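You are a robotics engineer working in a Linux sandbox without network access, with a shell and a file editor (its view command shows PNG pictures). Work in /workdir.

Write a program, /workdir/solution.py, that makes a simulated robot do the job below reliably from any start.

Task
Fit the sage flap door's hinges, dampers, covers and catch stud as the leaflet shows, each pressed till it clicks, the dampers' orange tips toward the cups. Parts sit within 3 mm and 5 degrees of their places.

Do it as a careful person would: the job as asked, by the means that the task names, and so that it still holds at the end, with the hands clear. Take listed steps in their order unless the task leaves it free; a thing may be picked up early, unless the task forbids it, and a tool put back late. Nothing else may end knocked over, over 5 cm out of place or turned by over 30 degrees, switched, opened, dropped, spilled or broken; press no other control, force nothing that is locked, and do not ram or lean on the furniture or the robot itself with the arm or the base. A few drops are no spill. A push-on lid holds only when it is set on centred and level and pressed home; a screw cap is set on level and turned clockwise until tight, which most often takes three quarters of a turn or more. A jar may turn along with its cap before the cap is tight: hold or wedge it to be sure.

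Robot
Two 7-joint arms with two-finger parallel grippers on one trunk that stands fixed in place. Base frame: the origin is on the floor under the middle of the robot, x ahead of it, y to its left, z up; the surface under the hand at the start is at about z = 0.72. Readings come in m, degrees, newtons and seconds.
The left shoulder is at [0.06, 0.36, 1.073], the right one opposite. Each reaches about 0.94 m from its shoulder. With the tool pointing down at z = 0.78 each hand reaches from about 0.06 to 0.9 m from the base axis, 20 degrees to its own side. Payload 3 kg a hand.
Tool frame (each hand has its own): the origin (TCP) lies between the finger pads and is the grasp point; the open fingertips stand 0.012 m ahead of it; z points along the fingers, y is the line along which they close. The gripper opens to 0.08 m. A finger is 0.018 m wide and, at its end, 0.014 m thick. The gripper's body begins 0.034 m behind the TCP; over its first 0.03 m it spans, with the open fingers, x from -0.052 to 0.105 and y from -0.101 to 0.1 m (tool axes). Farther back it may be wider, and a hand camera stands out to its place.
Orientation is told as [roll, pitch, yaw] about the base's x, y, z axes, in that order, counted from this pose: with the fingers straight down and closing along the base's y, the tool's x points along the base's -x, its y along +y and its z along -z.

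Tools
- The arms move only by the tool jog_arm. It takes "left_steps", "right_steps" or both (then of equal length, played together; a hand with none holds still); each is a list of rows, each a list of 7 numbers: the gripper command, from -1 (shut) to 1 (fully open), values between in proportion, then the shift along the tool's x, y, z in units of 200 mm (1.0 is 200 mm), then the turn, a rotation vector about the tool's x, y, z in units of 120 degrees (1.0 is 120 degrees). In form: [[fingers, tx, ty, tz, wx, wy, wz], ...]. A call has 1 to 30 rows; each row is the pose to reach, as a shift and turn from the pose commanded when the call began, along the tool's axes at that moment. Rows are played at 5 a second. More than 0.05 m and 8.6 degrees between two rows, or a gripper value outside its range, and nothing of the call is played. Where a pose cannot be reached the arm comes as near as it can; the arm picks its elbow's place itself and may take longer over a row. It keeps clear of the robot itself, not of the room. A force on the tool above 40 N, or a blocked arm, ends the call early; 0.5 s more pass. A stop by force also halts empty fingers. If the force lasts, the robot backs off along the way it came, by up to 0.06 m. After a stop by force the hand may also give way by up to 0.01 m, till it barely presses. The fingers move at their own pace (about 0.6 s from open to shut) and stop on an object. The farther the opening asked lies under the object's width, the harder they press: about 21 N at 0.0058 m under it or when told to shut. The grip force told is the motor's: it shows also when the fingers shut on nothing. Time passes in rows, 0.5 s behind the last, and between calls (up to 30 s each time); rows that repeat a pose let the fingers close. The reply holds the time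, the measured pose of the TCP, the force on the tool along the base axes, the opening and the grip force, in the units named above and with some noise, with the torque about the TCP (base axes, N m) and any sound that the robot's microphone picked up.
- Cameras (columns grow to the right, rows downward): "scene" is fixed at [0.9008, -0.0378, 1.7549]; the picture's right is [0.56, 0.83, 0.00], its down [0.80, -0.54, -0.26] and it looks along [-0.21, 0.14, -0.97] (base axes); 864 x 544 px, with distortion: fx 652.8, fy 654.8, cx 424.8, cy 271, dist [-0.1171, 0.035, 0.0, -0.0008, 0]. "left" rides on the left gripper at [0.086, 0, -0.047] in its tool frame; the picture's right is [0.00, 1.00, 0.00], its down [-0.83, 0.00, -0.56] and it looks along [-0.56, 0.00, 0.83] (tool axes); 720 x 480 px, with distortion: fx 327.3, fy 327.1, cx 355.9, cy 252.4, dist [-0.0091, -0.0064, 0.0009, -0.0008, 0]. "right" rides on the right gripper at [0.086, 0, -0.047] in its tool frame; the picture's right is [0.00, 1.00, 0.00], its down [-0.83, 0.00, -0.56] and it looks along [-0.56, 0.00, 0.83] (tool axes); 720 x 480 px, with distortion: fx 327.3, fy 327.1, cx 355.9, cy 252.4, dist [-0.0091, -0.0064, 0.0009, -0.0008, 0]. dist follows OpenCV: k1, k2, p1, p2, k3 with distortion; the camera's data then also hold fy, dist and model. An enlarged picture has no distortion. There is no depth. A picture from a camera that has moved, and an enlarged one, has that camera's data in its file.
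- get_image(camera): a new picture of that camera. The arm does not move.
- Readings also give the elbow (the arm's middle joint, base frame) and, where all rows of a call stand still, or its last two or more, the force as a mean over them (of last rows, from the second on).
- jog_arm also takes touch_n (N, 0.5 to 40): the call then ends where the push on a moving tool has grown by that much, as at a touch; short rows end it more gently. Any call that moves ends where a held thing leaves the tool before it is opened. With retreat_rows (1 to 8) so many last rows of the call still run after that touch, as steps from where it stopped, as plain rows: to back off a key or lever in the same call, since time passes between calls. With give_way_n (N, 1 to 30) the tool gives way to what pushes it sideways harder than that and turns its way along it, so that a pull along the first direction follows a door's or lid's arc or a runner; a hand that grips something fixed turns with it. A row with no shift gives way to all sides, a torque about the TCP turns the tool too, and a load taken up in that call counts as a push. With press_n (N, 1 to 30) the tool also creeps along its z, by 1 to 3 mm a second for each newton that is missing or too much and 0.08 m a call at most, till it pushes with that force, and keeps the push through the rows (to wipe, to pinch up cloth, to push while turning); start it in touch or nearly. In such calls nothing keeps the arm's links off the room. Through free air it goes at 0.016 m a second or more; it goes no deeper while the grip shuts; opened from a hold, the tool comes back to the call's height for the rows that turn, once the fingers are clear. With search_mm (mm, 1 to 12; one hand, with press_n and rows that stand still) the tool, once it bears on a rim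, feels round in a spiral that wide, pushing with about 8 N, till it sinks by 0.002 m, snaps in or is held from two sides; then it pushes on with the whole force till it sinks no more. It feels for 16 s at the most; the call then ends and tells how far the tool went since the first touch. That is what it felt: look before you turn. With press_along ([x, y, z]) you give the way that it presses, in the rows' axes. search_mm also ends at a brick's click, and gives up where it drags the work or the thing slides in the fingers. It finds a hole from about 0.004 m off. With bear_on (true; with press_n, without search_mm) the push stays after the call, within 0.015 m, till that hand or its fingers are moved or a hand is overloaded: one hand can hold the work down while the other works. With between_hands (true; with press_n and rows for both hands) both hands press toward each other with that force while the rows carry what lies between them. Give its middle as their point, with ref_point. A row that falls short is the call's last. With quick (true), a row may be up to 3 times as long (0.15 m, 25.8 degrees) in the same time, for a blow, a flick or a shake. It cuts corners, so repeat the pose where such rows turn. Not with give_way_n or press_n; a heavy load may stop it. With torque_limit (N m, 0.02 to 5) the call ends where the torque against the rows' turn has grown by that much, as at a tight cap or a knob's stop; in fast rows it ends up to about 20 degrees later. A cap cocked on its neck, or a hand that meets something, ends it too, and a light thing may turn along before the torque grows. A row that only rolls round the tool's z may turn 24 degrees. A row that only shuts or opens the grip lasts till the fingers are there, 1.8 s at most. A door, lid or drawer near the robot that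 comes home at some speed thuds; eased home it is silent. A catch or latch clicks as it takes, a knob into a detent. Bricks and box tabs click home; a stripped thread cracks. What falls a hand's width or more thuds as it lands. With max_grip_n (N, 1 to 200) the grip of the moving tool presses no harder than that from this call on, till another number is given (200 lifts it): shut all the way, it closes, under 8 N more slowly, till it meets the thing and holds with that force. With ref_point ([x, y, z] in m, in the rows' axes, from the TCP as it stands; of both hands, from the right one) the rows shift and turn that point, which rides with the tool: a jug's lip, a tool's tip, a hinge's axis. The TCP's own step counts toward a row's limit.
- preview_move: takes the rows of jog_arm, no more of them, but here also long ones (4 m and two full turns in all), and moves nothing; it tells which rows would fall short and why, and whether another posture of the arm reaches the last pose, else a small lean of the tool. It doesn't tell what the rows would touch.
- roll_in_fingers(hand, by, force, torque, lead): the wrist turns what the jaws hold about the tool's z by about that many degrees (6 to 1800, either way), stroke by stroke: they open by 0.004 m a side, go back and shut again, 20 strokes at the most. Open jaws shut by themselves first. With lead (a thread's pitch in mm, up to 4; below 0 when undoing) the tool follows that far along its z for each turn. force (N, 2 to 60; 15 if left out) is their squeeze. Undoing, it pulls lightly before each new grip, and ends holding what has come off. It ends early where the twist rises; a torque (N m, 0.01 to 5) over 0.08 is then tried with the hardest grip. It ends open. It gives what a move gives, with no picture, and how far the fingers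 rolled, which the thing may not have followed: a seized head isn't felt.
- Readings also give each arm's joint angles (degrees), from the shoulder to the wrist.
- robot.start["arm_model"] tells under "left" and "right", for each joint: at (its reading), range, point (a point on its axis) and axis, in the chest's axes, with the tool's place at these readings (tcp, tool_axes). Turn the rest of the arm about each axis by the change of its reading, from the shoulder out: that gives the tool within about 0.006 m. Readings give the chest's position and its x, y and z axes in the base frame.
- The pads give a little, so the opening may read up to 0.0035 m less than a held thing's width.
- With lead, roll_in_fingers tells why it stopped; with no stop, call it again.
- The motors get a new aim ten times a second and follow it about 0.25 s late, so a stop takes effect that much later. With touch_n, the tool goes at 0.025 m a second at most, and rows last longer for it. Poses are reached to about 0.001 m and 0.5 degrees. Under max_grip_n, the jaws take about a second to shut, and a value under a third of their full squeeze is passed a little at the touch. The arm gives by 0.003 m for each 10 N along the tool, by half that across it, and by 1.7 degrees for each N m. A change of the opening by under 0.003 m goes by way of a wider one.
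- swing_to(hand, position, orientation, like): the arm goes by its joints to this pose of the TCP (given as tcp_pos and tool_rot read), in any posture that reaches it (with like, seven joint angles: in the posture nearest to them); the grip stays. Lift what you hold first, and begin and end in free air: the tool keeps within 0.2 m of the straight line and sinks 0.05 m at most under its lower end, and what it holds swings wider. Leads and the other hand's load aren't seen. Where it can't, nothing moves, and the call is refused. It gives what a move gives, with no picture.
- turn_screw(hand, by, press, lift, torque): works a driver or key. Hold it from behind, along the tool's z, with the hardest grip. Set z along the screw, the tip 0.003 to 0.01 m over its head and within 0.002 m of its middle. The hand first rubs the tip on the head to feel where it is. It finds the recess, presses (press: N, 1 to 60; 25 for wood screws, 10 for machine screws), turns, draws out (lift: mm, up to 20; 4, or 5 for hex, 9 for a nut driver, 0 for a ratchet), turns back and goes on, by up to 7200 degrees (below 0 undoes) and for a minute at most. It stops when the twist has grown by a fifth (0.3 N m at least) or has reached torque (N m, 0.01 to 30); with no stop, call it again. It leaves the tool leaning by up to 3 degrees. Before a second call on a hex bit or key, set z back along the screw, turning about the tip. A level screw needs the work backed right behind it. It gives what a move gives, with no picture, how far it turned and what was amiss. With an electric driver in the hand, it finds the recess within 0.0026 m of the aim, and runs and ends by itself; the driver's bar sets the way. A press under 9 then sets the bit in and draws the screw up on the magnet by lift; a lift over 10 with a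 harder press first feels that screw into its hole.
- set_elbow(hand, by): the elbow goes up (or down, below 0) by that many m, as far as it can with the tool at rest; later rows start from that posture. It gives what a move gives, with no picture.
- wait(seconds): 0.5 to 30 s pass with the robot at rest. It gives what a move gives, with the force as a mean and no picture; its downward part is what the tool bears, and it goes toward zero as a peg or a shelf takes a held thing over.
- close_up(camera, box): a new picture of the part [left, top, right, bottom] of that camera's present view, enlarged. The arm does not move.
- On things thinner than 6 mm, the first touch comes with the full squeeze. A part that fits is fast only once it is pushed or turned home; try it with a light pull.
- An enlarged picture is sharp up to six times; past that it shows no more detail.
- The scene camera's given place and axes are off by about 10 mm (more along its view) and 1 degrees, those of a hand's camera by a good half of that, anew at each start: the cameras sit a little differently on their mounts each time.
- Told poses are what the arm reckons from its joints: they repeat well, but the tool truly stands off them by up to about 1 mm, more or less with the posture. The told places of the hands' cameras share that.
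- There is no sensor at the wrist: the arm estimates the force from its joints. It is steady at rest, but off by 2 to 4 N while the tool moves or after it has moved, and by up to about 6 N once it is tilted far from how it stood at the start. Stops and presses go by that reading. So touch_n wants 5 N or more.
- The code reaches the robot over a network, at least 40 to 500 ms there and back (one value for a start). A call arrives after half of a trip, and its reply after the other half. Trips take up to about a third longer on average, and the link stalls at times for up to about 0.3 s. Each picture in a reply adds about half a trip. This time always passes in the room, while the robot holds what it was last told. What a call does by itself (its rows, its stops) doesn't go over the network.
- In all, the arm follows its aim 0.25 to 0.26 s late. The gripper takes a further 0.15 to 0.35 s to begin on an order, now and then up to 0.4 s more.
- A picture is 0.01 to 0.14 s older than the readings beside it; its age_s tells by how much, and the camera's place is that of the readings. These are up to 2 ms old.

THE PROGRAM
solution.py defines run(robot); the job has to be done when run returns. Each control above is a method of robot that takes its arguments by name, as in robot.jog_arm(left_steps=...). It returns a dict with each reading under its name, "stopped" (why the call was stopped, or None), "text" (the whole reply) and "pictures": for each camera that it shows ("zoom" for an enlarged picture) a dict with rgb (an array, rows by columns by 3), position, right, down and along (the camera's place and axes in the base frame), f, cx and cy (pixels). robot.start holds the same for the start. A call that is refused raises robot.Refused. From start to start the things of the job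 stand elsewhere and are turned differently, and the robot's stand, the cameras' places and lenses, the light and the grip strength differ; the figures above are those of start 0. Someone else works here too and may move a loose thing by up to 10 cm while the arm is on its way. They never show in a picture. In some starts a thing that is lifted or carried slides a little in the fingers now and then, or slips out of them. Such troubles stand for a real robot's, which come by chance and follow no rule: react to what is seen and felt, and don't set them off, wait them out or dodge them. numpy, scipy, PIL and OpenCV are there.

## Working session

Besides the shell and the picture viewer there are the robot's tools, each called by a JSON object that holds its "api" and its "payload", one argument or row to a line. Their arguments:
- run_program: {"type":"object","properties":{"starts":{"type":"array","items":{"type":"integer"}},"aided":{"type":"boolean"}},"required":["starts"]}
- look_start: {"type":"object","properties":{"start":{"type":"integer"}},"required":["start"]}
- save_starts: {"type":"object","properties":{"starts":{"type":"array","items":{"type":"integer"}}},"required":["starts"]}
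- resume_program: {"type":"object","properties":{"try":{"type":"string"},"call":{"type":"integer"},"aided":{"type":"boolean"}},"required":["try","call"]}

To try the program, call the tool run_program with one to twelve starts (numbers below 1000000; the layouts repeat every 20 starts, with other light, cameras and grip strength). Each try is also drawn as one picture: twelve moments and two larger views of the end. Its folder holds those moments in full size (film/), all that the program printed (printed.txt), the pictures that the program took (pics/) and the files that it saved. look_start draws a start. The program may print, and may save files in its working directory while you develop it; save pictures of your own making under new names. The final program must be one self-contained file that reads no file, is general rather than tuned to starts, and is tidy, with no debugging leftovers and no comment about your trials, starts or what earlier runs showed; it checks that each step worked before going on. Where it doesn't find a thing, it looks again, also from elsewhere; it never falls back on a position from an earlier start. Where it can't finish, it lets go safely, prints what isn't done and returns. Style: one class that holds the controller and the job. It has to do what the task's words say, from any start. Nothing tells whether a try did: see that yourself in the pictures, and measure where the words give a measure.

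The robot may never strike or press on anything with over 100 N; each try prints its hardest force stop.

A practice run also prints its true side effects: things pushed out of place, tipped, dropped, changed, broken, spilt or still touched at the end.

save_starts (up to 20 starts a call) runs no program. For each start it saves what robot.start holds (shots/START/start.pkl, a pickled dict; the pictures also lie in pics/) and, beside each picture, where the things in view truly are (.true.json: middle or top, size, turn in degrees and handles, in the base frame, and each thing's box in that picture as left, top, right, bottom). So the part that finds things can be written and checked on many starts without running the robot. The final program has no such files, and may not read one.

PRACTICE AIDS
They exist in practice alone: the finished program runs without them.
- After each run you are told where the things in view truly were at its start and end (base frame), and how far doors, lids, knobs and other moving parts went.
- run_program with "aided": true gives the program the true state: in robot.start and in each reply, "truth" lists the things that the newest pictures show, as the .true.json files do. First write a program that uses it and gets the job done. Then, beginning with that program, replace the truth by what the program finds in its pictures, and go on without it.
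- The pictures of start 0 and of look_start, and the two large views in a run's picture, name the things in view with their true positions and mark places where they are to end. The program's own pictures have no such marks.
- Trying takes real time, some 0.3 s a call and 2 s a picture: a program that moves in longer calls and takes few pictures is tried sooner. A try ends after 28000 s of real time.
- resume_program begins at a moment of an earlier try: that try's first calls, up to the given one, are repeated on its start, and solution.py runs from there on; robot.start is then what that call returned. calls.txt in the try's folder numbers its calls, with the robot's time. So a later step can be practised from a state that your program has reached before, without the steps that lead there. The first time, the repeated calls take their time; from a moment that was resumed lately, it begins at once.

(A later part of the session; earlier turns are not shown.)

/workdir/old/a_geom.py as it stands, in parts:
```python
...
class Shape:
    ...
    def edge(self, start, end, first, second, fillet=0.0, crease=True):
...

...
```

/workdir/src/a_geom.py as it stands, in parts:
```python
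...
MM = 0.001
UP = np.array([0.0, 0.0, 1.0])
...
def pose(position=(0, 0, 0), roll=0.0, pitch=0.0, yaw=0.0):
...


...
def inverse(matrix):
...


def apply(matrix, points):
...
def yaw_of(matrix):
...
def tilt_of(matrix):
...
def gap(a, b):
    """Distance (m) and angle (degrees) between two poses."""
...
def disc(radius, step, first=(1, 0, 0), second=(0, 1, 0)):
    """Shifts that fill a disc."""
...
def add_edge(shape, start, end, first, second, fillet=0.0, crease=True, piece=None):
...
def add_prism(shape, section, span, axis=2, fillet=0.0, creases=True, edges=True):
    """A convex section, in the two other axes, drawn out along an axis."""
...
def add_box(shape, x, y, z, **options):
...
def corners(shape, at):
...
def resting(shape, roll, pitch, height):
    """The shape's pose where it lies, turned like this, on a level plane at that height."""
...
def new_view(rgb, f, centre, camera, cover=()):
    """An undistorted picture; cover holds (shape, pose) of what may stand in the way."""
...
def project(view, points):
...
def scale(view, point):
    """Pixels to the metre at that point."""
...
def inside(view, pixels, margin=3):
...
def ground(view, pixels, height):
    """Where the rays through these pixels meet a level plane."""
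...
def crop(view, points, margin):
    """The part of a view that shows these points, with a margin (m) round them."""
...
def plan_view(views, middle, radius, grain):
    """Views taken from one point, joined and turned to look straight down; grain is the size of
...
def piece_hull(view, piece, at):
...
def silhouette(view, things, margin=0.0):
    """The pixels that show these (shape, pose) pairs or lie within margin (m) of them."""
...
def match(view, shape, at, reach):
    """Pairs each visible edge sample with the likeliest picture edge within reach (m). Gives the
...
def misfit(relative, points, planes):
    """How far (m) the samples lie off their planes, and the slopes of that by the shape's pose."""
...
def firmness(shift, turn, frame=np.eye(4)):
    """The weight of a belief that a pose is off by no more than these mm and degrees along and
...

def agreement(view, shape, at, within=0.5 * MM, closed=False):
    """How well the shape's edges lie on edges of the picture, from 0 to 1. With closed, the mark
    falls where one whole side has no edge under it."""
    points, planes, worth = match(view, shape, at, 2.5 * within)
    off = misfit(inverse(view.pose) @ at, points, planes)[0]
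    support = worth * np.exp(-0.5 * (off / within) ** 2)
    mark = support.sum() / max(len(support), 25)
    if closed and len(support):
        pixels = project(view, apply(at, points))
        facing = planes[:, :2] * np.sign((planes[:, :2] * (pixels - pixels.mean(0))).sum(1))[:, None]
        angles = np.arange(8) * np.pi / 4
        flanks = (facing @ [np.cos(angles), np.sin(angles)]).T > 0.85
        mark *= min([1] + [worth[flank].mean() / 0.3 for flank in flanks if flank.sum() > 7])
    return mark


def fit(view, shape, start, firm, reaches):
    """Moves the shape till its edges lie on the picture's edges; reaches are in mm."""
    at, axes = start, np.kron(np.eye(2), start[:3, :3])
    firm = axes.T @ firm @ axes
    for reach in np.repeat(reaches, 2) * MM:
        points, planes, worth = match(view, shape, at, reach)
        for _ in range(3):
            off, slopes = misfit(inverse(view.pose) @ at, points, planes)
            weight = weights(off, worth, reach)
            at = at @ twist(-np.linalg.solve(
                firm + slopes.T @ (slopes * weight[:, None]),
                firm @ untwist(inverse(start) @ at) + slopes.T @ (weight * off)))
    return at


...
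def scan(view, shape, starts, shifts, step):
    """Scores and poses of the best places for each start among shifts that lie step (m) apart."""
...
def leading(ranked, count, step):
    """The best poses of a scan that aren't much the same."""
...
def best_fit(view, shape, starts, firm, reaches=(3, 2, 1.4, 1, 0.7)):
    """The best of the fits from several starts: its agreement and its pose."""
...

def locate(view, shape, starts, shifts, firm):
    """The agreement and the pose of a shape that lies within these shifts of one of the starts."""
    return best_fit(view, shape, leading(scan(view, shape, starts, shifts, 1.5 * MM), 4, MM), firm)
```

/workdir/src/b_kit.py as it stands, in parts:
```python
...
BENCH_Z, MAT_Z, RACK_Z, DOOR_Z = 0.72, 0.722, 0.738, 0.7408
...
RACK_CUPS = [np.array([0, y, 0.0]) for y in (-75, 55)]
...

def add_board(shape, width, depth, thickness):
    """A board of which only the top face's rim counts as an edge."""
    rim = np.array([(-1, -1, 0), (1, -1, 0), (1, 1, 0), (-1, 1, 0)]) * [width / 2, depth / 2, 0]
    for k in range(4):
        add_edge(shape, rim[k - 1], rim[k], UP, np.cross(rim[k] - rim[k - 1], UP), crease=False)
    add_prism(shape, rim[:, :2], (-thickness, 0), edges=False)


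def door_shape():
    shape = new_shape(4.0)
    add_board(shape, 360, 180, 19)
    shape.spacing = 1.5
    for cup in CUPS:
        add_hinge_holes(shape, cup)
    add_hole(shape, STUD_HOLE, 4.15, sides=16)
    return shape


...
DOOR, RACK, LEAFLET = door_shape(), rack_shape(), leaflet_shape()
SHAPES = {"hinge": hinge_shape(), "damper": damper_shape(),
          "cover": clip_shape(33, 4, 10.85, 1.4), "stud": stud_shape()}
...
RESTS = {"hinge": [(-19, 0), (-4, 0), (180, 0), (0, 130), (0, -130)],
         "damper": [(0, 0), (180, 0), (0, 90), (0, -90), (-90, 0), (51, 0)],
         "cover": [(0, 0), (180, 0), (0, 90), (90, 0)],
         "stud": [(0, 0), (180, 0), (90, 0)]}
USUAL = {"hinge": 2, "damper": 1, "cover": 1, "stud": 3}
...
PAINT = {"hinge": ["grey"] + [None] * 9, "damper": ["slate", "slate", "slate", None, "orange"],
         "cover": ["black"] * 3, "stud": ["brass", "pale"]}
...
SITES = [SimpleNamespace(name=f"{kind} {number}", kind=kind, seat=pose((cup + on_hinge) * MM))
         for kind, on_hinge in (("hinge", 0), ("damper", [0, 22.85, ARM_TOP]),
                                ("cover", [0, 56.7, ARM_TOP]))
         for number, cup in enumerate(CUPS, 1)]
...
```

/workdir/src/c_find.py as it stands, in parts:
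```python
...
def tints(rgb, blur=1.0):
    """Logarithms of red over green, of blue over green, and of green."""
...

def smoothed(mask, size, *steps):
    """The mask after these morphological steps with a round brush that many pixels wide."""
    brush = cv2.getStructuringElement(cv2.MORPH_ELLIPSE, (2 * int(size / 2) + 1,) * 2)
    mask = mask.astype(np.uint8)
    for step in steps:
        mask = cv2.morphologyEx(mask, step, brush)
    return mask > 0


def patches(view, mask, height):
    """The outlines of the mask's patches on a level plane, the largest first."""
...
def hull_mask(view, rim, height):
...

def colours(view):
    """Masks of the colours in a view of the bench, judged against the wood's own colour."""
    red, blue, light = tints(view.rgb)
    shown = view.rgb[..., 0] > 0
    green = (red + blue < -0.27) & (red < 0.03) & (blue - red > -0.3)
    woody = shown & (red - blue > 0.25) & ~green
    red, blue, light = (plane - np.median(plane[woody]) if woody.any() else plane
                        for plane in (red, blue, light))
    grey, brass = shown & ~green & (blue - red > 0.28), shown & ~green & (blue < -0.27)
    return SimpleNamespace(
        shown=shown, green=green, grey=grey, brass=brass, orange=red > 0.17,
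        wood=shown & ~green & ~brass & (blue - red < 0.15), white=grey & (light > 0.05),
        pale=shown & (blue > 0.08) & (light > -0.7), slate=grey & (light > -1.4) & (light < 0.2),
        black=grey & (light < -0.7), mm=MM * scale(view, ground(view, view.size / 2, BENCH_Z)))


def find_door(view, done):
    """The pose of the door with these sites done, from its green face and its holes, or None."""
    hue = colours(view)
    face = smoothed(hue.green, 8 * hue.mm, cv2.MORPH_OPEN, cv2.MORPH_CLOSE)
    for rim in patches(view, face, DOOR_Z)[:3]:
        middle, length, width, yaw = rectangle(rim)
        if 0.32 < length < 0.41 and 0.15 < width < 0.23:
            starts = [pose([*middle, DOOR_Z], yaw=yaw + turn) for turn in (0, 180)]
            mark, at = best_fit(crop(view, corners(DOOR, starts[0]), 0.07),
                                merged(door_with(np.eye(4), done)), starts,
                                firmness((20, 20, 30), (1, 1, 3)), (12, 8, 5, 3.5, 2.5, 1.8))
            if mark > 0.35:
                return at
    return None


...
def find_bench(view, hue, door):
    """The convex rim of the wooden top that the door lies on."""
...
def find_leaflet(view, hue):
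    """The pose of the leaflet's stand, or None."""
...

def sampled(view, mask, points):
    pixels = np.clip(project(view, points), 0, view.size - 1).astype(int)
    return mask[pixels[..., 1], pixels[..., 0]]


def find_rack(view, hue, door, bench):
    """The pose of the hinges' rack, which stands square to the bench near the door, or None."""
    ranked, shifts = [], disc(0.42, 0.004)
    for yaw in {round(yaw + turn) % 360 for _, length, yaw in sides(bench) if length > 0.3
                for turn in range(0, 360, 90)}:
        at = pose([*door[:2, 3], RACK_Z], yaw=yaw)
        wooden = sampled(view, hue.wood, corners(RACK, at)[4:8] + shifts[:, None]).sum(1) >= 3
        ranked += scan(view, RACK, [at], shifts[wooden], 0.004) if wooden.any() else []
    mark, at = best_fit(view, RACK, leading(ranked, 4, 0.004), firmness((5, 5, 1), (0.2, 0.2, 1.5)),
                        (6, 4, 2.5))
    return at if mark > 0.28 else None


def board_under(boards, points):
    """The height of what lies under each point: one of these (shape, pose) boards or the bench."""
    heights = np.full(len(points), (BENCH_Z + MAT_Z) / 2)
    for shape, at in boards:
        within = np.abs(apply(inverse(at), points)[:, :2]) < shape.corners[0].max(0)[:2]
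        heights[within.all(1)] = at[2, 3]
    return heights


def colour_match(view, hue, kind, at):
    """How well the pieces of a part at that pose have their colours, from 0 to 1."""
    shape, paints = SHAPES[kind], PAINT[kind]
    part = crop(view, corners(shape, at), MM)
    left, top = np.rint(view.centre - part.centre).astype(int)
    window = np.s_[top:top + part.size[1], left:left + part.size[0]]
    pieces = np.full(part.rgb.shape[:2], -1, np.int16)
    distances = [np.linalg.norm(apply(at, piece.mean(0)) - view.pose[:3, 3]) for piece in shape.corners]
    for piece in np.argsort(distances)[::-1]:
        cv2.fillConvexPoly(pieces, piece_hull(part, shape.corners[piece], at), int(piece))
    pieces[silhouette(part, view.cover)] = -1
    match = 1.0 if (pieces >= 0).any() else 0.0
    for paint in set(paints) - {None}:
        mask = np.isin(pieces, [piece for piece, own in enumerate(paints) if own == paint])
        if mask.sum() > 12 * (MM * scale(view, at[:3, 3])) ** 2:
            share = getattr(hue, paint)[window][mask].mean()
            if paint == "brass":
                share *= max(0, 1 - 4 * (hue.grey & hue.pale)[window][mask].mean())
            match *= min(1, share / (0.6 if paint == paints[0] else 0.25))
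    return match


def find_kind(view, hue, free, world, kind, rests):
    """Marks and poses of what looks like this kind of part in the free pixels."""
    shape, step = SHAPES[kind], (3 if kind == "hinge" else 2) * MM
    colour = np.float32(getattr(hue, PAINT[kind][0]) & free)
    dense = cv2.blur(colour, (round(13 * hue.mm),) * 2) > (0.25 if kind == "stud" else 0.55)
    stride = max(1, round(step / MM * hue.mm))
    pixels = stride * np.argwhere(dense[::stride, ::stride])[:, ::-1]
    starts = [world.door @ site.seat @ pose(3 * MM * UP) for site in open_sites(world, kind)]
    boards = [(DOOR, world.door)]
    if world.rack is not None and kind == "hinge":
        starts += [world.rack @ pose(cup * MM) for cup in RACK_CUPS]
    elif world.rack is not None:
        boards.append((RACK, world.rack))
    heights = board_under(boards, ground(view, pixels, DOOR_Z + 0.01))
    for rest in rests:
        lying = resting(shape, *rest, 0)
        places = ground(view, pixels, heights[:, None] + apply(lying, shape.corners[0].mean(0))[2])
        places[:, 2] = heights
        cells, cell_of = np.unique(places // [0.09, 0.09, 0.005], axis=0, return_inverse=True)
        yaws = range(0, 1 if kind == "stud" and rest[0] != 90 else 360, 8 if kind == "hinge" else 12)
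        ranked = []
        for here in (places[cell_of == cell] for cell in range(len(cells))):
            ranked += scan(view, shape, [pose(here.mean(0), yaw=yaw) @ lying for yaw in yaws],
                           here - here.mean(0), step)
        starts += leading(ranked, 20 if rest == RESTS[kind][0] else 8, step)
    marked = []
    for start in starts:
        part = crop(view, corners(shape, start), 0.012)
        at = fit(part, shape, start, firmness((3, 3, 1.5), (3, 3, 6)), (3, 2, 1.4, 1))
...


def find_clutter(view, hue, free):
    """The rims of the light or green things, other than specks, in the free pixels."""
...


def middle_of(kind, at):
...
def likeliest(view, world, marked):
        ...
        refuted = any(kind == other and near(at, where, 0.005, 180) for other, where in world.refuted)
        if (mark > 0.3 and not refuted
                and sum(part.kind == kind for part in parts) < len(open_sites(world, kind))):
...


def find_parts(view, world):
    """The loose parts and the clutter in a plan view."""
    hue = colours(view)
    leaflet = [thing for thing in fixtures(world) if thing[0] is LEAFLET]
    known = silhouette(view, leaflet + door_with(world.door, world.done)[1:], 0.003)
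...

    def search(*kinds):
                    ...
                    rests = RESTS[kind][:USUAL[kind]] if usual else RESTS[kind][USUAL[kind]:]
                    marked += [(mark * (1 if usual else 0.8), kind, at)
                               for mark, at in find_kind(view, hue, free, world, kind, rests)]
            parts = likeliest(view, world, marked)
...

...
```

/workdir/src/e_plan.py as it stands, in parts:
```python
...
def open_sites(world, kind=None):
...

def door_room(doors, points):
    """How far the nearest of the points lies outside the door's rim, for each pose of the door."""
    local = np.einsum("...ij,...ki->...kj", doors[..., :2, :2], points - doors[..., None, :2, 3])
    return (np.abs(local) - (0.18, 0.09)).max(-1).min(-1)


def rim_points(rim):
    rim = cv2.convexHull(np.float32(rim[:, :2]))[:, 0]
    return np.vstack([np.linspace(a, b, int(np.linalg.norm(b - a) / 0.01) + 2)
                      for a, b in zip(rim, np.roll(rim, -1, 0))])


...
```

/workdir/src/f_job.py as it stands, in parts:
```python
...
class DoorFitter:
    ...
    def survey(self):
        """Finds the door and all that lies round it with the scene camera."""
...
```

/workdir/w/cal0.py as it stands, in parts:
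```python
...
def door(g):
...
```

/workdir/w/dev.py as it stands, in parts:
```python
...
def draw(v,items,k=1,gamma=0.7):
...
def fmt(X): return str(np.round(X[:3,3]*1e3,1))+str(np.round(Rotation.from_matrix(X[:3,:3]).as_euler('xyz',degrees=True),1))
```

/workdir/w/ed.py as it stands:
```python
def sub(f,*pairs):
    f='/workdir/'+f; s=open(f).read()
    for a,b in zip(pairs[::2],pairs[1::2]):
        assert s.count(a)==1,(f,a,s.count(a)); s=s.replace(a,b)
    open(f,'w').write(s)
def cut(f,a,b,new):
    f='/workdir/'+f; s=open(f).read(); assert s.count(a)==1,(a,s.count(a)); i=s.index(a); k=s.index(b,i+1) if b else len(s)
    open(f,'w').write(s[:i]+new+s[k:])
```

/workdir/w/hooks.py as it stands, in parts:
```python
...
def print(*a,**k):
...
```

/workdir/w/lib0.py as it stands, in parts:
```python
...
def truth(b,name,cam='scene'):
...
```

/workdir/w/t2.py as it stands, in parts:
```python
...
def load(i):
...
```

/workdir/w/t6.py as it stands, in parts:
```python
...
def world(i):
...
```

```bash
cd /workdir; export OMP_NUM_THREADS=1 OPENBLAS_NUM_THREADS=1; cat >> w/dev.py <<'E'
def unbare(d):
    v=new_view(cv2.imdecode(d['rgb'],1),d['f'],d['centre'],d['pose'],d['cover']); v.tool=d['tool']; return v
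def survey_of(f):
    d,w=pickle.load(open(f,'rb')); w=SimpleNamespace(**w); w.done=[s for s in SITES if s.name in w.done]; w.failures=[]; return unbare(d),w
E
cat > w/t8.py <<'E'
from t2 import *
src=open('w/t6.py').read().split('ims=[]')[0]; exec(src)
def stats(pl,w,parts):
    T=np.dstack(tints(pl.rgb))
    def col(P):
        u=project(pl,P).reshape(-1,2).astype(int); u=u[inside(pl,u)]; s=T[u[:,1],u[:,0]]; return np.median(s,0)
    red,blue,light=T.transpose(2,0,1)
    green = (red + blue < -0.27) & (red < 0.03) & (blue - red > -0.3)
    wood=np.median(T[(pl.rgb[...,0]>0)&(red-blue>0.25)&~green],0)
    f=lambda c:'%5.2f %5.2f %4.1f'%(c[0],c[1],c[2])
    o=['wood',f(wood),'door',f(col(apply(w.door,disc(0.05,0.01))))]
    g=lambda c:'%5.2f %4.1f'%(c[1]-c[0]-wood[1]+wood[0],c[2]-wood[2])
    o+=['paper',g(col(apply(w.leaflet,[(x,.1,.0573) for x in np.linspace(-.2,.2,50)])))]
    for k,p,r in (('hinge',(0,.055,.0233),.005),('damper',(0,0,.0143),.006),('cover',(0,0,.004),.006)):
        o+=[k[0],g(col(apply([q.at for q in parts if q.kind==k][0]@pose(p),disc(r,.001))))]
    return ' '.join(o)
for i in range(20):
    w,pl=world(i); print('%2d'%i,stats(pl,w,w.loose))
for d in sorted(glob.glob('runs/013*')):
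    i=int(d.split('start')[1]); fs=sorted(glob.glob(d+'/*survey.pkl'))
    if fs:
        w,_=world(i%20); pl,_=survey_of(fs[0]); print(i,stats(pl,w,w.loose))
E
python3 w/t8.py
```

```text
 0 wood  0.22 -0.31  4.7 door -0.17 -0.23  4.8 paper  0.38  0.4 h  0.45 -0.1 d  0.50 -0.4 c  0.45 -1.4
 1 wood  0.18 -0.28  4.7 door -0.22 -0.20  4.7 paper  0.40  0.5 h  0.40  0.1 d  0.52 -0.7 c  0.45 -1.4
 2 wood  0.20 -0.35  4.7 door -0.20 -0.28  4.8 paper  0.41  0.4 h  0.46  0.4 d  0.50 -0.5 c  0.43 -1.3
 3 wood  0.14 -0.20  4.8 door -0.26 -0.12  4.8 paper  0.36  0.5 h  0.38 -0.0 d  0.52 -0.4 c  0.48 -1.3
 4 wood  0.21 -0.31  4.7 door -0.20 -0.24  4.7 paper  0.42  0.6 h  0.38 -0.2 d  0.52 -0.4 c  0.46 -1.4
 5 wood  0.17 -0.29  4.7 door -0.24 -0.21  4.8 paper  0.40  0.5 h  0.40  0.0 d  0.52 -0.5 c  0.45 -1.4
 6 wood  0.22 -0.34  4.6 door -0.17 -0.26  4.8 paper  0.45  0.5 h  0.42 -0.1 d  0.51 -0.3 c  0.44 -1.2
 7 wood  0.18 -0.33  4.8 door -0.21 -0.26  5.0 paper  0.43  0.4 h  0.39 -0.0 d  0.50 -0.5 c  0.42 -1.3
 8 wood  0.20 -0.35  4.7 door -0.20 -0.28  4.9 paper  0.39  0.4 h  0.41 -0.0 d  0.51 -0.6 c  0.41 -1.4
 9 wood  0.14 -0.22  4.8 door -0.27 -0.15  4.9 paper  0.38  0.5 h  0.37 -0.3 d  0.51 -0.6 c  0.49 -1.5
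10 wood  0.11 -0.22  4.8 door -0.30 -0.16  4.8 paper  0.37  0.5 h  0.37 -0.2 d  0.52 -0.5 c  0.49 -1.4
11 wood  0.09 -0.19  4.7 door -0.33 -0.10  4.8 paper  0.37  0.5 h  0.41  0.2 d  0.56 -0.4 c  0.51 -1.1
12 wood  0.11 -0.26  4.8 door -0.30 -0.18  4.8 paper  0.41  0.5 h  0.40  0.1 d  0.53 -0.6 c  0.48 -1.4
13 wood  0.17 -0.24  4.8 door -0.24 -0.16  4.8 paper  0.40  0.4 h  0.39  0.0 d  0.52 -0.5 c  0.47 -1.4
14 wood  0.25 -0.34  4.7 door -0.15 -0.27  4.7 paper  0.42  0.5 h  0.38 -0.0 d  0.50 -0.5 c  0.40 -1.4
15 wood  0.19 -0.35  4.7 door -0.20 -0.27  4.8 paper  0.43  0.5 h  0.38  0.0 d  0.50 -0.3 c  0.42 -1.1
16 wood  0.16 -0.25  4.9 door -0.23 -0.19  4.8 paper  0.38  0.4 h  0.36 -0.0 d  0.50 -0.6 c  0.41 -1.4
17 wood  0.17 -0.28  4.8 door -0.23 -0.20  4.8 paper  0.40  0.4 h  0.39 -0.0 d  0.51 -0.5 c  0.45 -1.2
18 wood  0.15 -0.27  4.8 door -0.25 -0.19  4.9 paper  0.39  0.5 h  0.39  0.1 d  0.51 -0.6 c  0.44 -1.4
19 wood  0.19 -0.32  4.8 door -0.19 -0.24  4.9 paper  0.42  0.4 h  0.38  0.1 d  0.49 -0.6 c  0.41 -1.2
20 wood  0.18 -0.35  4.7 door -0.22 -0.26  4.7 paper  0.44  0.5 h  0.39 -0.1 d  0.52 -0.5 c  0.42 -1.4
21 wood  0.20 -0.22  4.6 door -0.10 -0.33  4.7 paper  0.16  0.5 h  0.10 -0.0 d  0.20 -0.7 c  0.11 -1.3
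22 wood  0.14 -0.25  4.7 door -0.27 -0.17  4.7 paper  0.39  0.5 h  0.39  0.2 d  0.53 -0.6 c  0.48 -1.4
23 wood  0.22 -0.34  4.8 door -0.17 -0.27  4.7 paper  0.42  0.4 h  0.36 -0.1 d  0.48 -0.5 c  0.39 -1.5
25 wood  0.19 -0.33  4.6 door -0.22 -0.25  4.8 paper  0.42  0.6 h  0.45  0.0 d  0.52 -0.6 c  0.44 -1.5
27 wood  0.20 -0.28  4.8 door -0.19 -0.19  5.0 paper  0.43  0.5 h  0.47  0.1 d  0.55 -0.5 c  0.48 -1.2
28 wood  0.23 -0.34  4.6 door -0.16 -0.27  4.8 paper  0.43  0.6 h  0.42 -0.0 d  0.52 -0.5 c  0.44 -1.3
29 wood  0.17 -0.34  4.8 door -0.24 -0.26  4.8 paper  0.39  0.6 h  0.41 -0.1 d  0.54 -0.6 c  0.46 -1.5
31 wood  0.13 -0.20  4.5 door -0.30 -0.11  4.6 paper  0.38  0.6 h  0.41 -0.0 d  0.56 -0.6 c  0.53 -1.5
32 wood  0.19 -0.22  4.7 door -0.22 -0.13  4.8 paper  0.38  0.5 h  0.41  0.2 d  0.53 -0.6 c  0.48 -1.4
```

```bash
cd /workdir; export OMP_NUM_THREADS=1 OPENBLAS_NUM_THREADS=1; python3 - <<'E'
import sys; sys.path.insert(0,'w')
from ed import *
cut('src/c_find.py','def colours(view):','    for rim in patches(view, face','''def sampled(view, mask, points):
    pixels = np.clip(project(view, points), 0, view.size - 1).astype(int)
    return mask[pixels[..., 1], pixels[..., 0]]


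def door_tint(view, door):
    """The tints of the door's face, which tell the colour cast of a camera."""
    points = apply(door, disc(0.07, 0.005))
    points = points[inside(view, project(view, points))]
    return np.array([np.median(sampled(view, plane, points)) for plane in tints(view.rgb)])


def colours(view, tint):
    """Masks of the colours in a view of the bench, judged against the wood's own colour."""
    shown, planes = view.rgb[..., 0] > 0, tints(view.rgb)
    wood = tint + [0.40, -0.08, -0.07]
    woody = shown & (np.abs(planes[0] - wood[0]) < 0.08) & (np.abs(planes[1] - wood[1]) < 0.1)
    red, blue, light = (plane - np.float32(np.median(plane[woody]) if woody.any() else guess)
                        for plane, guess in zip(planes, wood))
    green = (red + blue < -0.17) & (red < -0.15)
    grey, brass = shown & ~green & (blue - red > 0.28), shown & ~green & (blue < -0.27)
    return SimpleNamespace(
        green=green, grey=grey, brass=brass, orange=red > 0.17,
        wood=shown & ~green & ~brass & (blue - red < 0.15), white=grey & (light > 0.05),
        pale=shown & (blue > 0.08) & (light > -0.7), slate=grey & (light > -1.4) & (light < 0.2),
        black=grey & (light < -0.7), mm=millimetre(view))


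def find_door(view, done):
    """The pose of the door with these sites done, from its green face and its holes, or None."""
    red, blue, _ = tints(view.rgb)
    green = (red + blue < -0.27) & (red < 0.06) & (blue - red > -0.42)
    face = smoothed(green, 8 * millimetre(view), cv2.MORPH_OPEN, cv2.MORPH_CLOSE)
''')
sub('src/c_find.py','''def sampled(view, mask, points):
    pixels = np.clip(project(view, points), 0, view.size - 1).astype(int)
    return mask[pixels[..., 1], pixels[..., 0]]


def find_rack''','def find_rack','def smoothed(','''def millimetre(view):
    """Pixels to the millimetre on the bench."""
    return MM * scale(view, ground(view, view.size / 2, BENCH_Z))


def smoothed(''',
'def find_parts(view, world):','def find_parts(view, hue, world):','''    hue = colours(view)
    leaflet =''','    leaflet =')
cut('src/c_find.py','    for rest in rests:\n','    marked = []\n    for start','''    for rest in rests:
        lying = resting(shape, *rest, 0)
        places = ground(view, pixels, heights[:, None] + apply(lying, shape.corners[0].mean(0))[2])
        places[:, 2] = heights
        cells, cell_of = np.unique(places // [0.09, 0.09, 0.005], axis=0, return_inverse=True)
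        yaws = range(0, 1 if kind == "stud" and rest[0] != 90 else 360, 8 if kind == "hinge" else 12)
        ranked = []
        for here in (places[cell_of == cell] for cell in range(len(cells))):
            ranked += scan(crop(view, here, np.ptp(corners(shape, lying)) + 0.01), shape,
                           [pose(here.mean(0), yaw=yaw) @ lying for yaw in yaws],
                           here - here.mean(0), step)
        starts += leading(ranked, 20 if rest == RESTS[kind][0] else 8, step)
''')
cut('src/a_geom.py','def locate(',None,'''def locate(view, shape, starts, shifts, firm):
    """The agreement and the pose of a shape that lies within these shifts of one of the starts,
    most likely at the first."""
    ranked = sorted(scan(view, shape, starts, shifts, 1.5 * MM), key=lambda entry: -entry[0])
    return best_fit(view, shape, starts[:1] + [at for _, at in ranked[:8]], firm)
''')
cut('src/b_kit.py','def add_board(','def door_shape','''def add_board(shape, width, depth, thickness):
    add_box(shape, (-width / 2, width / 2), (-depth / 2, depth / 2), (-thickness, 0))


'''.replace('XX','') if 0 else '''def add_board(shape, width, depth, thickness):
    """A board of which only the top face's rim counts as an edge."""
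    rim = np.array([(-1, -1, 0), (1, -1, 0), (1, 1, 0), (-1, 1, 0)]) * [width / 2, depth / 2, 0]
    for k in range(4):
        add_edge(shape, rim[k - 1], rim[k], UP, np.cross(rim[k] - rim[k - 1], UP), crease=False)
    add_prism(shape, rim[:, :2], (-thickness, 0), edges=False)


''')
sub('src/b_kit.py','add_board(shape, 360, 180, 19)','add_box(shape, (-180, 180), (-90, 90), (-18.8, 0))')
cut('src/e_plan.py','def door_room(','def rim_points','''def door_room(doors, points):
    """How far the nearest of the points lies outside the door's rim, for each pose of the door."""
    room = np.inf
    for some in np.array_split(points, len(points) // 20 + 1):
        local = (some - doors[..., None, :2, 3]) @ doors[..., :2, :2]
        room = np.minimum(room, (np.abs(local) - (0.18, 0.09)).max(-1).min(-1))
    return room


''')
E
cat > w/t9.py <<'E'
# offline survey test on old plans and saved surveys
from t2 import *
import resource
from multiprocessing import Pool
cv2.setNumThreads(1)
def one(i):
    t0=time.time(); pl,D,truth=load(i%20)
    if i>=20: pl,w0=survey_of(sorted(glob.glob(f'runs/*_start{i}/*survey.pkl'))[0])
    d=find_door(pl,[]); tint=door_tint(pl,D)
    p2=plan_view([pl],np.r_[D[:2,3],BENCH_Z],0.56,0.0014); hue=colours(p2,tint)
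    w=SimpleNamespace(door=D,bench=find_bench(p2,hue,D),leaflet=find_leaflet(p2,hue),done=[],refuted=[]); w.rack=find_rack(p2,hue,D,w.bench)
    parts,w.clutter=find_parts(pl,colours(pl,tint),w)
    if i<20: pickle.dump((w,parts),open(f'data/found{i}.pkl','wb'))
    o=['door %.1f %.1f'%(gap(d,D)[0]*1e3,gap(d,D)[1]),'L' if w.leaflet is not None else 'no-leaflet','R' if w.rack is not None else 'no-rack']
    for x in truth[1:8]:
        kind=[k for k in SHAPES if k in x['name']][0]
        e=[(np.linalg.norm(middle_of(kind,p.at)[:2]-x['centre'][:2]),p) for p in parts if p.kind==kind]
        if not e: o.append('MISSING-'+kind); continue
        d,p=min(e,key=lambda e:e[0]); dy=0 if kind=='stud' else abs((yaw_of(p.at)-x['yaw']+90*(1+(kind!='cover')))%(180*(1+(kind!='cover')))-90*(1+(kind!='cover')))
        dz=(middle_of(kind,p.at)[2]-x['centre'][2])*1e3
        o.append('%s%d,%d%s'%(kind[0],d*1e3,dz,'!!' if d>.008 or dy>6 or abs(tilt_of(p.at)-x['tilt'])>10 else ''))
    return '%2d '%i+' '.join(o)+' %.0fs %dMB'%(time.time()-t0,resource.getrusage(0).ru_maxrss/1e3)
if __name__=='__main__':
    for r in Pool(2).imap(one,[int(a) for a in sys.argv[1:]] or list(range(24))+[25,27,28,29,31,32]): print(r,flush=True)
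E
timeout 560 python3 w/t9.py
```

```text
 0 door 0.0 0.1 L R h3,-6 d0,1 c0,1 h2,-5 d0,1 c0,1 s1,1 21s 292MB
 1 door 0.6 0.2 L R h1,0 d1,1 c1,1 h1,0 d1,1 c1,0 s1,1 21s 289MB
 2 door 0.3 0.2 L R h0,2 d0,1 c0,1 h0,0 d0,1 c0,0 s0,0 24s 289MB
 3 door 0.1 0.1 L R h1,0 d2,1 c1,1 h1,0 d1,1 c0,1 s1,1 19s 292MB
 4 door 0.2 0.3 L R h1,1 d0,1 c0,1 h2,-5 d0,1 c0,1 s0,1 23s 300MB
 5 door 1.3 0.8 L R h1,2 d2,1 c3,1 h1,0 d1,1 c3,1 s2,1 24s 289MB
 6 door 0.5 0.1 L R h0,0 d0,1 c0,1 h0,1 d0,1 c0,1 s0,1 22s 300MB
 7 door 0.0 0.1 L R h1,-6 d2,1 c0,1 h1,-5 d0,1 c0,1 s0,1 21s 289MB
 8 door 0.1 0.3 L R h2,-5 d0,1 c0,1 h0,0 d0,1 c0,1 s0,1 21s 300MB
 9 door 0.1 0.8 L R h2,-6 d1,1 c359,1!! h2,1 d1,1 c1,1 s1,0 26s 289MB
10 door 2.5 0.5 L R h4,-5 d2,1 c4,0 h2,-3 d1,1 c2,1 s3,0 23s 300MB
11 door 0.5 0.4 L R h1,0 d2,1 c1,0 h1,0 d2,1 c0,1 s1,1 22s 289MB
12 door 0.1 0.1 L R h1,0 d1,1 c1,1 h0,0 d1,1 c0,1 s1,-1 24s 300MB
13 door 0.0 0.0 L R h2,-6 d1,1 c0,1 h1,1 d0,1 c0,1 s1,0 26s 289MB
14 door 0.5 0.3 L R h3,-6 d0,1 c0,1 h3,-6 d0,1 c0,0 s0,0 26s 300MB
15 door 0.3 0.5 L R h0,0 d0,1 c0,1 h0,0 d0,1 c1,1 s1,1 23s 289MB
16 door 0.2 0.2 L R h1,2 d0,1 c0,1 h0,0 d0,1 c1,1 s0,0 24s 300MB
17 door 0.2 0.2 L R h0,-5 d1,1 c1,1 h0,0 d0,1 c0,1 s6,0!! 18s 289MB
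18 door 0.4 0.2 L R h2,-6 d1,1 c1,1 h0,0 d1,1 c0,1 MISSING-stud 29s 300MB
19 door 0.0 0.1 L R h0,0 d0,1 c0,1 h0,0 d1,1 c0,1 s1,0 22s 289MB
20 door 0.4 0.7 L R h2,-5 d0,1 c1,1 h2,-5 d0,1 c0,1 s1,0 25s 297MB
21 door 0.6 0.6 L R h0,-5 d1,1 c1,1 h1,0 d1,1 c0,0 s0,1 20s 300MB
22 door 0.2 0.5 L R h1,1 d1,1 c1,1 h1,0 d1,1 c1,0 MISSING-stud 25s 297MB
23 door 1.0 0.2 L R h1,0 d2,1 c1,1 h3,-5 d1,1 c0,1 s1,1 20s 300MB
25 door 0.7 1.0 L R h0,2 d0,1 c0,1 h0,1 d1,1 c1,1 s1,1 21s 300MB
27 door 0.2 0.6 L R h1,0 d1,1 c0,1 h1,0 d0,1 c1,1 s0,1 17s 297MB
28 door 1.3 0.8 L R h1,0 d1,1 c0,1 h1,0 d1,1 c1,1 s0,0 16s 297MB
29 door 0.4 0.5 L R h1,-6 d0,1 c0,1 h2,1 d0,1 c0,1 s0,1 21s 300MB
31 door 1.5 0.2 L R h2,-6 d0,1 c1,0 h2,-6 d1,1 c1,1 s0,0 20s 297MB
32 door 1.3 0.3 L R h1,-1 d1,1 c1,1 h4,-5 d1,1 c1,1 s1,0 21s 300MB
```

```bash
cd /workdir; export OMP_NUM_THREADS=1 OPENBLAS_NUM_THREADS=1; cat > w/t10.py <<'E'
from t2 import *
ims=[]
for i,kind,n in ((9,'cover',0),(9,'cover',1),(17,'stud',0),(18,'stud',0),(22,'stud',0)):
    pl,D,truth=load(i%20)
    if i>=20: pl,w0=survey_of(sorted(glob.glob(f'runs/*_start{i}/*survey.pkl'))[0])
    w,parts=pickle.load(open(f'data/found{i%20}.pkl','rb')); hue=colours(pl,door_tint(pl,D))
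    x=[x for x in truth if kind in x['name']][n]; c=np.array(x['centre'])
    free=hull_mask(pl,c[:2]+disc(0.04,0.005)[:,:2],.73)
    m=sorted(find_kind(pl,hue,free,w,kind,RESTS[kind][:USUAL[kind]]),key=lambda e:-e[0])[:3]
    print(i,kind,c,x['tilt'],'inclutter',[cv2.pointPolygonTest(r,tuple(c[:2]),True)>-.01 for r in w.clutter].count(True))
    v=crop(pl,c[None],0.035)
    for mk,at in m: print('   %.2f ag %.2f closed %.2f col %.2f'%(mk,agreement(v,SHAPES[kind],at,.0007),agreement(v,SHAPES[kind],at,.0007,True),colour_match(pl,hue,kind,at)),fmt(at))
    l,t=np.rint(pl.centre-v.centre).astype(int); mask=getattr(hue,PAINT[kind][0])[t:t+v.size[1],l:l+v.size[0]]
    big=new_view(cv2.resize(v.rgb,None,fx=4,fy=4,interpolation=cv2.INTER_CUBIC),v.f*4,v.centre*4+1.5,v.pose)
    ims.append(np.vstack([cv2.resize(draw(big,[(SHAPES[kind],m[0][1])] if m else []),(380,380)),cv2.resize(np.dstack([np.uint8(mask)*255]*3),(380,380))]))
cv2.imwrite('w/a.png',np.hstack(ims))
E
python3 w/t10.py
```

```text
9 cover [ 0.35 -0.42  0.73] 0 inclutter 0
   0.19 ag 0.46 closed 0.18 col 1.00 [ 349.3 -422.5  731.8][   0.6    0.  -108.3]
   0.19 ag 0.46 closed 0.18 col 1.00 [ 349.3 -422.5  731.8][-0.6 -0.  71.7]
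   0.18 ag 0.19 closed 0.18 col 1.00 [ 349.9 -424.1  731.9][ 0.  -0.1 93.6]
9 cover [ 0.36 -0.06  0.73] 0 inclutter 0
   0.63 ag 0.63 closed 0.63 col 1.00 [357.  -62.  731.6][   0.6   -3.3 -140.3]
   0.63 ag 0.63 closed 0.63 col 1.00 [357.  -62.  731.6][-0.6  3.3 39.7]
   0.11 ag 0.45 closed 0.11 col 1.00 [353.3 -57.4 731.7][ 0.1  3.8 39. ]
17 stud [0.31 0.21 0.73] 0 inclutter 0
   0.39 ag 0.39 closed 0.39 col 1.00 [311.2 217.4 730. ][89.9 -0.1 11.1]
   0.34 ag 0.34 closed 0.34 col 1.00 [314.9 218.  730.1][ 90.   -0.  -24.1]
   0.03 ag 0.28 closed 0.03 col 1.00 [318.3 205.7 730. ][-0.   0.   0.1]
18 stud [0.62 0.26 0.73] 0 inclutter 0
   0.06 ag 0.36 closed 0.36 col 0.18 [624.  259.9 730. ][  90.4   -0.1 -131. ]
   0.06 ag 0.58 closed 0.06 col 1.00 [621.3 262.9 730.1][ 0.3 -0.1  0.1]
   0.03 ag 0.42 closed 0.42 col 0.07 [625.6 261.5 730.1][  90.4   -0.  -107.4]
22 stud [ 0.54 -0.07  0.73] 0 inclutter 0
   0.09 ag 0.39 closed 0.09 col 1.00 [540.1 -77.1 730. ][0.  0.1 0.1]
   0.05 ag 0.18 closed 0.05 col 1.00 [538.2 -71.8 730.1][ 0.1 -0.  -0. ]
   0.05 ag 0.17 closed 0.05 col 0.97 [544.6 -78.8 730.1][ 0.  -0.1  0. ]
```

View /workdir/w/a.png

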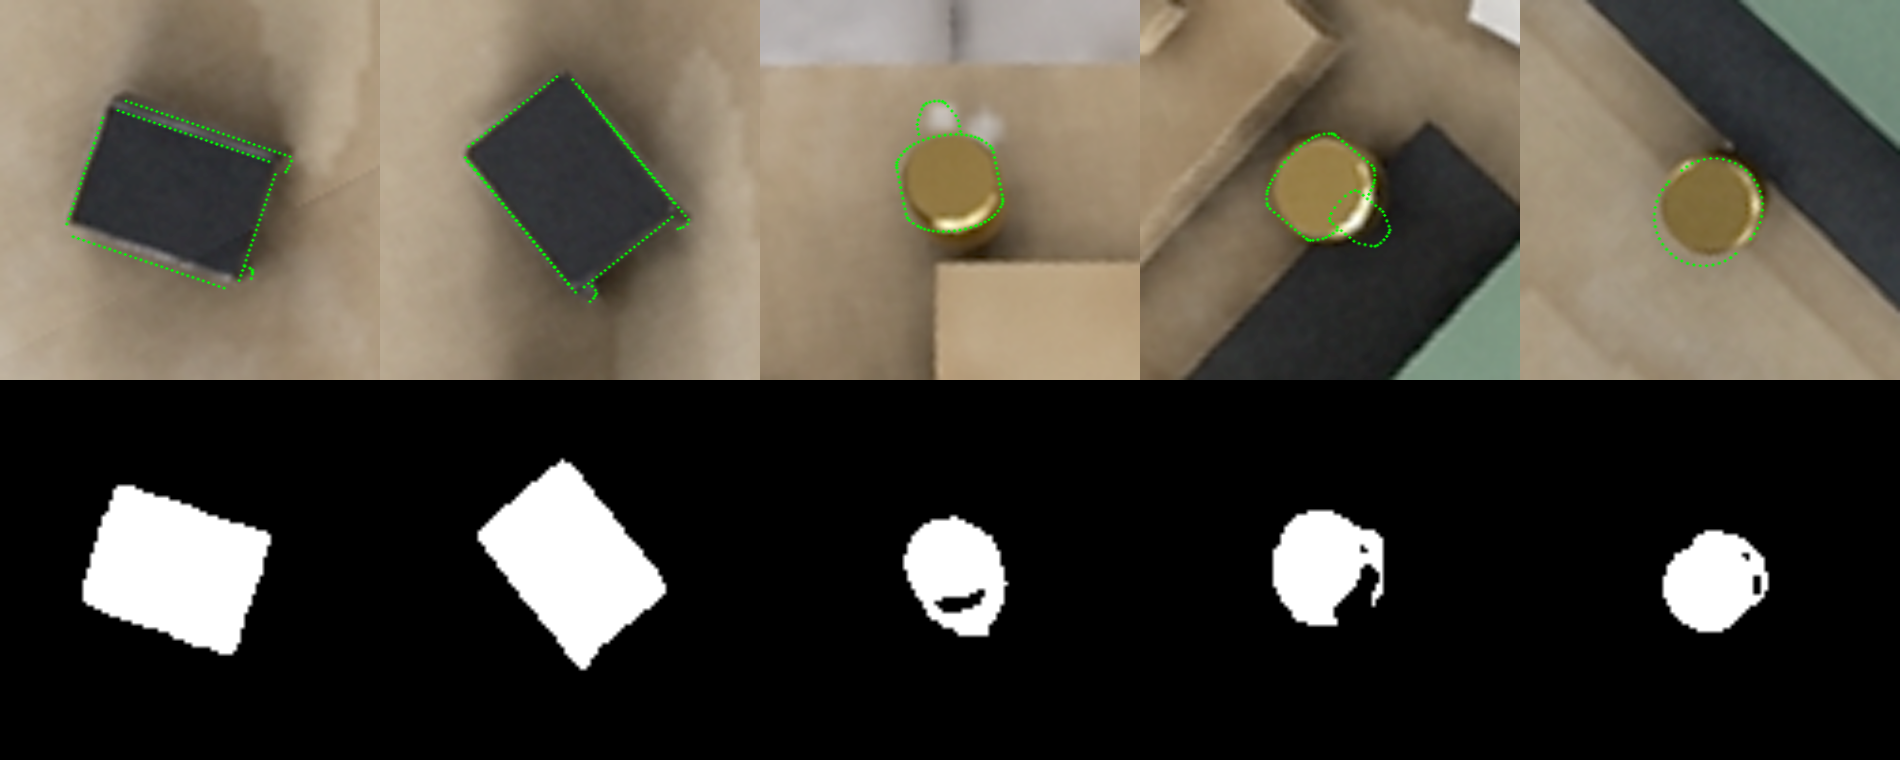

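```bash
cd /workdir; export OMP_NUM_THREADS=1 OPENBLAS_NUM_THREADS=1; python3 - <<'E'
import sys; sys.path.insert(0,'w')
from ed import *
cut('src/a_geom.py','def agreement(','def fit(','''def agreement(view, shape, at, within=0.5 * MM):
    """How well the shape's edges lie on edges of the picture, from 0 to 1."""
    points, planes, worth = match(view, shape, at, 2.5 * within)
    off = misfit(inverse(view.pose) @ at, points, planes)[0]
    return (worth * np.exp(-0.5 * (off / within) ** 2)).sum() / max(len(worth), 25)


def closedness(view, shape, at):
    """1 where the picture has edges on all sides of the shape, 0 where one side has none."""
    points, planes, worth = match(view, shape, at, 1.75 * MM)
    pixels, normals = project(view, apply(at, points)), planes[:, :2]
    outward = np.sign((normals * (pixels - pixels.sum(0) / max(len(pixels), 1))).sum(1))
    angles = np.arange(8) * np.pi / 4
    flanks = (normals @ [np.cos(angles), np.sin(angles)]).T * outward > 0.85
    return min([1] + [worth[flank].mean() / 0.3 for flank in flanks if flank.sum() > 7])


''')
cut('src/c_find.py','def colour_match(','def find_kind','''def likeness(view, hue, kind, at):
    """How much the view looks like a part at that pose, from 0 to 1: by the edges, by the colours
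    of the pieces, and by whether it stands out from what is round it."""
    shape, paints = SHAPES[kind], PAINT[kind]
    part = crop(view, corners(shape, at), 0.008)
    left, top = np.rint(view.centre - part.centre).astype(int)
    window = np.s_[top:top + part.size[1], left:left + part.size[0]]
    pieces = np.full(part.rgb.shape[:2], -1, np.int16)
    middles = apply(at, [piece.mean(0) for piece in shape.corners])
    for piece in np.argsort(-np.linalg.norm(middles - view.pose[:3, 3], axis=1)):
        cv2.fillConvexPoly(pieces, piece_hull(part, shape.corners[piece], at), int(piece))
    pieces[silhouette(part, view.cover)] = -1
    ring = silhouette(part, [(shape, at)], 0.006) & ~silhouette(part, [(shape, at)], 0.003)
    if not ring.any() or (pieces < 0).all():
        return 0.0
    alone = min(1, 1.5 - 6 * getattr(hue, paints[0])[window][ring].mean())
    mark = agreement(part, shape, at, 0.7 * MM) * max(alone, closedness(part, shape, at))
    for paint in set(paints) - {None}:
        mask = np.isin(pieces, [piece for piece, own in enumerate(paints) if own == paint])
        if mask.sum() > 12 * hue.mm ** 2:
            share = getattr(hue, paint)[window][mask].mean()
            if paint == "brass":
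                share *= max(0, 1 - 4 * (hue.grey & hue.pale)[window][mask].mean())
            mark *= min(1, share / (0.6 if paint == paints[0] else 0.25))
    return mark


''')
cut('src/c_find.py','    starts = [world.door @ site.seat','    for rest in rests','''    starts = [world.door @ site.seat @ pose(3 * MM * UP) for site in open_sites(world, kind)]
    if kind == "hinge" and world.rack is not None:
        starts += [world.rack @ pose(cup * MM) for cup in RACK_CUPS]
    boards = boards_of(world)
    heights = board_under(boards[:1 if kind == "hinge" else 2], ground(view, pixels, DOOR_Z + 0.01))
''')
cut('src/c_find.py','    marked = []\n    for start','def find_clutter','''    fits = [fit(crop(view, corners(shape, start), 0.012), shape, start,
                firmness((3, 3, 1.5), (3, 3, 6)), (3, 2, 1.4, 1)) for start in starts]
    return [(likeness(view, hue, kind, at) * (1 if tilt_of(at) < 30 else 0.7), at) for at in fits
            if at[2, 3] > board_under(boards, at[None, :3, 3])[0] - 0.003]


''')
sub('src/c_find.py','def board_under(','''def boards_of(world):
    return [(DOOR, world.door)] + ([] if world.rack is None else [(RACK, world.rack)])


def board_under(''','''                    marked += [(mark * (1 if usual else 0.8), kind, at)
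''','''                    marked += [(mark, kind, at)
''','mark > 0.3 and not refuted','mark > 0.22 and not refuted')
sub('w/t9.py',"""    return '%2d '%i""","""    o+=['m',*['%d'%(100*likeness(pl,colours(pl,tint),p.kind,p.at)) for p in parts]]
    return '%2d '%i""")
E
timeout 570 python3 w/t9.py
```

```text
 0 door 0.0 0.1 L R h0,0 d0,1 c0,1 h0,0 d0,1 c0,1 s1,1 m 49 45 66 62 61 53 51 25s 296MB
 1 door 0.6 0.2 L R h1,0 d1,1 c1,1 h1,0 d1,1 c1,0 s1,1 m 56 53 60 57 57 54 51 22s 300MB
 2 door 0.3 0.2 L R h0,2 d0,1 c0,1 h0,0 d0,1 c0,0 s0,0 m 50 49 60 58 57 54 42 26s 300MB
 3 door 0.1 0.1 L R h1,0 d2,1 c1,1 h1,0 d1,1 c0,1 s1,1 m 51 51 63 60 60 57 56 20s 296MB
 4 door 0.2 0.3 L R h1,1 d0,1 c0,1 h0,0 d0,1 c0,1 s0,1 m 50 49 62 62 61 55 55 25s 296MB
 5 door 1.3 0.8 L R h1,2 d2,1 c3,1 h1,0 d1,1 c3,1 s2,1 m 64 52 64 63 62 59 46 24s 300MB
 6 door 0.5 0.1 L R h0,0 d0,1 c0,1 h0,1 d0,1 c0,1 s0,1 m 52 52 64 55 55 54 65 24s 299MB
 7 door 0.0 0.1 L R h0,0 d2,1 c0,1 h0,0 d0,1 c0,1 s0,1 m 45 44 60 57 56 55 52 24s 300MB
 8 door 0.1 0.3 L R h0,-1 d0,1 c0,1 h0,0 d0,1 c0,1 s0,1 m 51 50 66 61 61 61 60 23s 299MB
 9 door 0.1 0.8 L R h1,-1 d1,1 c2,1 h2,1 d1,1 c1,1 s1,0 m 51 44 63 57 55 54 45 24s 300MB
10 door 2.5 0.5 L R h2,0 d2,1 c4,0 h2,-3 d1,1 c2,1 s3,0 m 49 43 69 62 62 58 56 21s 299MB
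11 door 0.5 0.4 L R h1,0 d2,1 c1,0 h1,0 d2,1 c0,1 s1,1 m 48 46 67 61 61 60 52 23s 300MB
12 door 0.1 0.1 L R h1,0 d1,1 c1,1 h0,0 d1,1 c0,1 s1,-1 m 48 48 62 61 60 59 54 23s 299MB
13 door 0.0 0.0 L R h0,0 d1,1 c0,1 h1,1 d0,1 c0,1 s1,0 m 55 49 68 60 59 56 54 22s 300MB
14 door 0.5 0.3 L R h0,0 d0,1 c0,1 h1,0 d0,1 c0,0 s0,0 m 46 45 60 54 54 52 49 29s 299MB
15 door 0.3 0.5 L R h0,0 d0,1 c0,1 h0,0 d0,1 c1,1 s1,1 m 50 46 69 61 59 58 54 25s 300MB
16 door 0.2 0.2 L R h1,2 d0,1 c0,1 h0,0 d0,1 c1,1 s0,0 m 51 50 63 59 57 53 50 24s 300MB
17 door 0.2 0.2 L R h0,0 d1,1 c1,1 h0,0 d0,1 c0,1 s1,1 m 51 45 57 52 50 50 37 18s 299MB
18 door 0.4 0.2 L R h1,0 d1,1 c1,1 h0,0 d1,1 c0,1 s1,0 m 43 43 59 57 56 48 45 26s 299MB
19 door 0.0 0.1 L R h0,0 d0,1 c0,1 h0,0 d1,1 c0,1 s1,0 m 50 49 66 57 54 52 51 22s 300MB
20 door 0.4 0.7 L R h1,0 d0,1 c1,1 h1,0 d0,1 c0,1 s1,0 m 45 44 65 60 59 57 49 19s 301MB
21 door 0.6 0.6 L R h1,0 d1,1 c1,1 h1,0 d1,1 c0,0 s0,1 m 45 45 59 57 53 51 41 17s 300MB
22 door 0.2 0.5 L R h1,1 d1,1 c1,1 h1,0 d1,1 c1,0 s2,1 m 53 45 57 53 53 41 39 16s 300MB
23 door 1.0 0.2 L R h1,0 d2,1 c1,1 h1,0 d1,1 c0,1 s1,1 m 40 37 57 57 53 51 49 15s 303MB
25 door 0.7 1.0 L R h0,2 d0,1 c0,1 h0,1 d1,1 c1,1 s1,1 m 64 55 64 64 62 51 44 17s 300MB
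27 door 0.2 0.6 L R h1,0 d1,1 c0,1 h1,0 d0,1 c1,1 s0,1 m 50 48 63 62 61 60 53 15s 303MB
28 door 1.3 0.8 L R h1,0 d1,1 c0,1 h1,0 d1,1 c1,1 s0,0 m 49 48 64 59 57 55 50 14s 303MB
29 door 0.4 0.5 L R h0,0 d0,1 c0,1 h2,1 d0,1 c0,1 s0,1 m 48 46 65 60 58 54 52 14s 300MB
31 door 1.5 0.2 L R h1,0 d0,1 c1,0 h1,0 d1,1 c1,1 s0,0 m 50 48 67 64 62 61 56 15s 303MB
32 door 1.3 0.3 L R h1,-1 d1,1 c1,1 h1,-1 d1,1 c1,1 s1,0 m 46 43 66 65 59 58 57 14s 300MB
```

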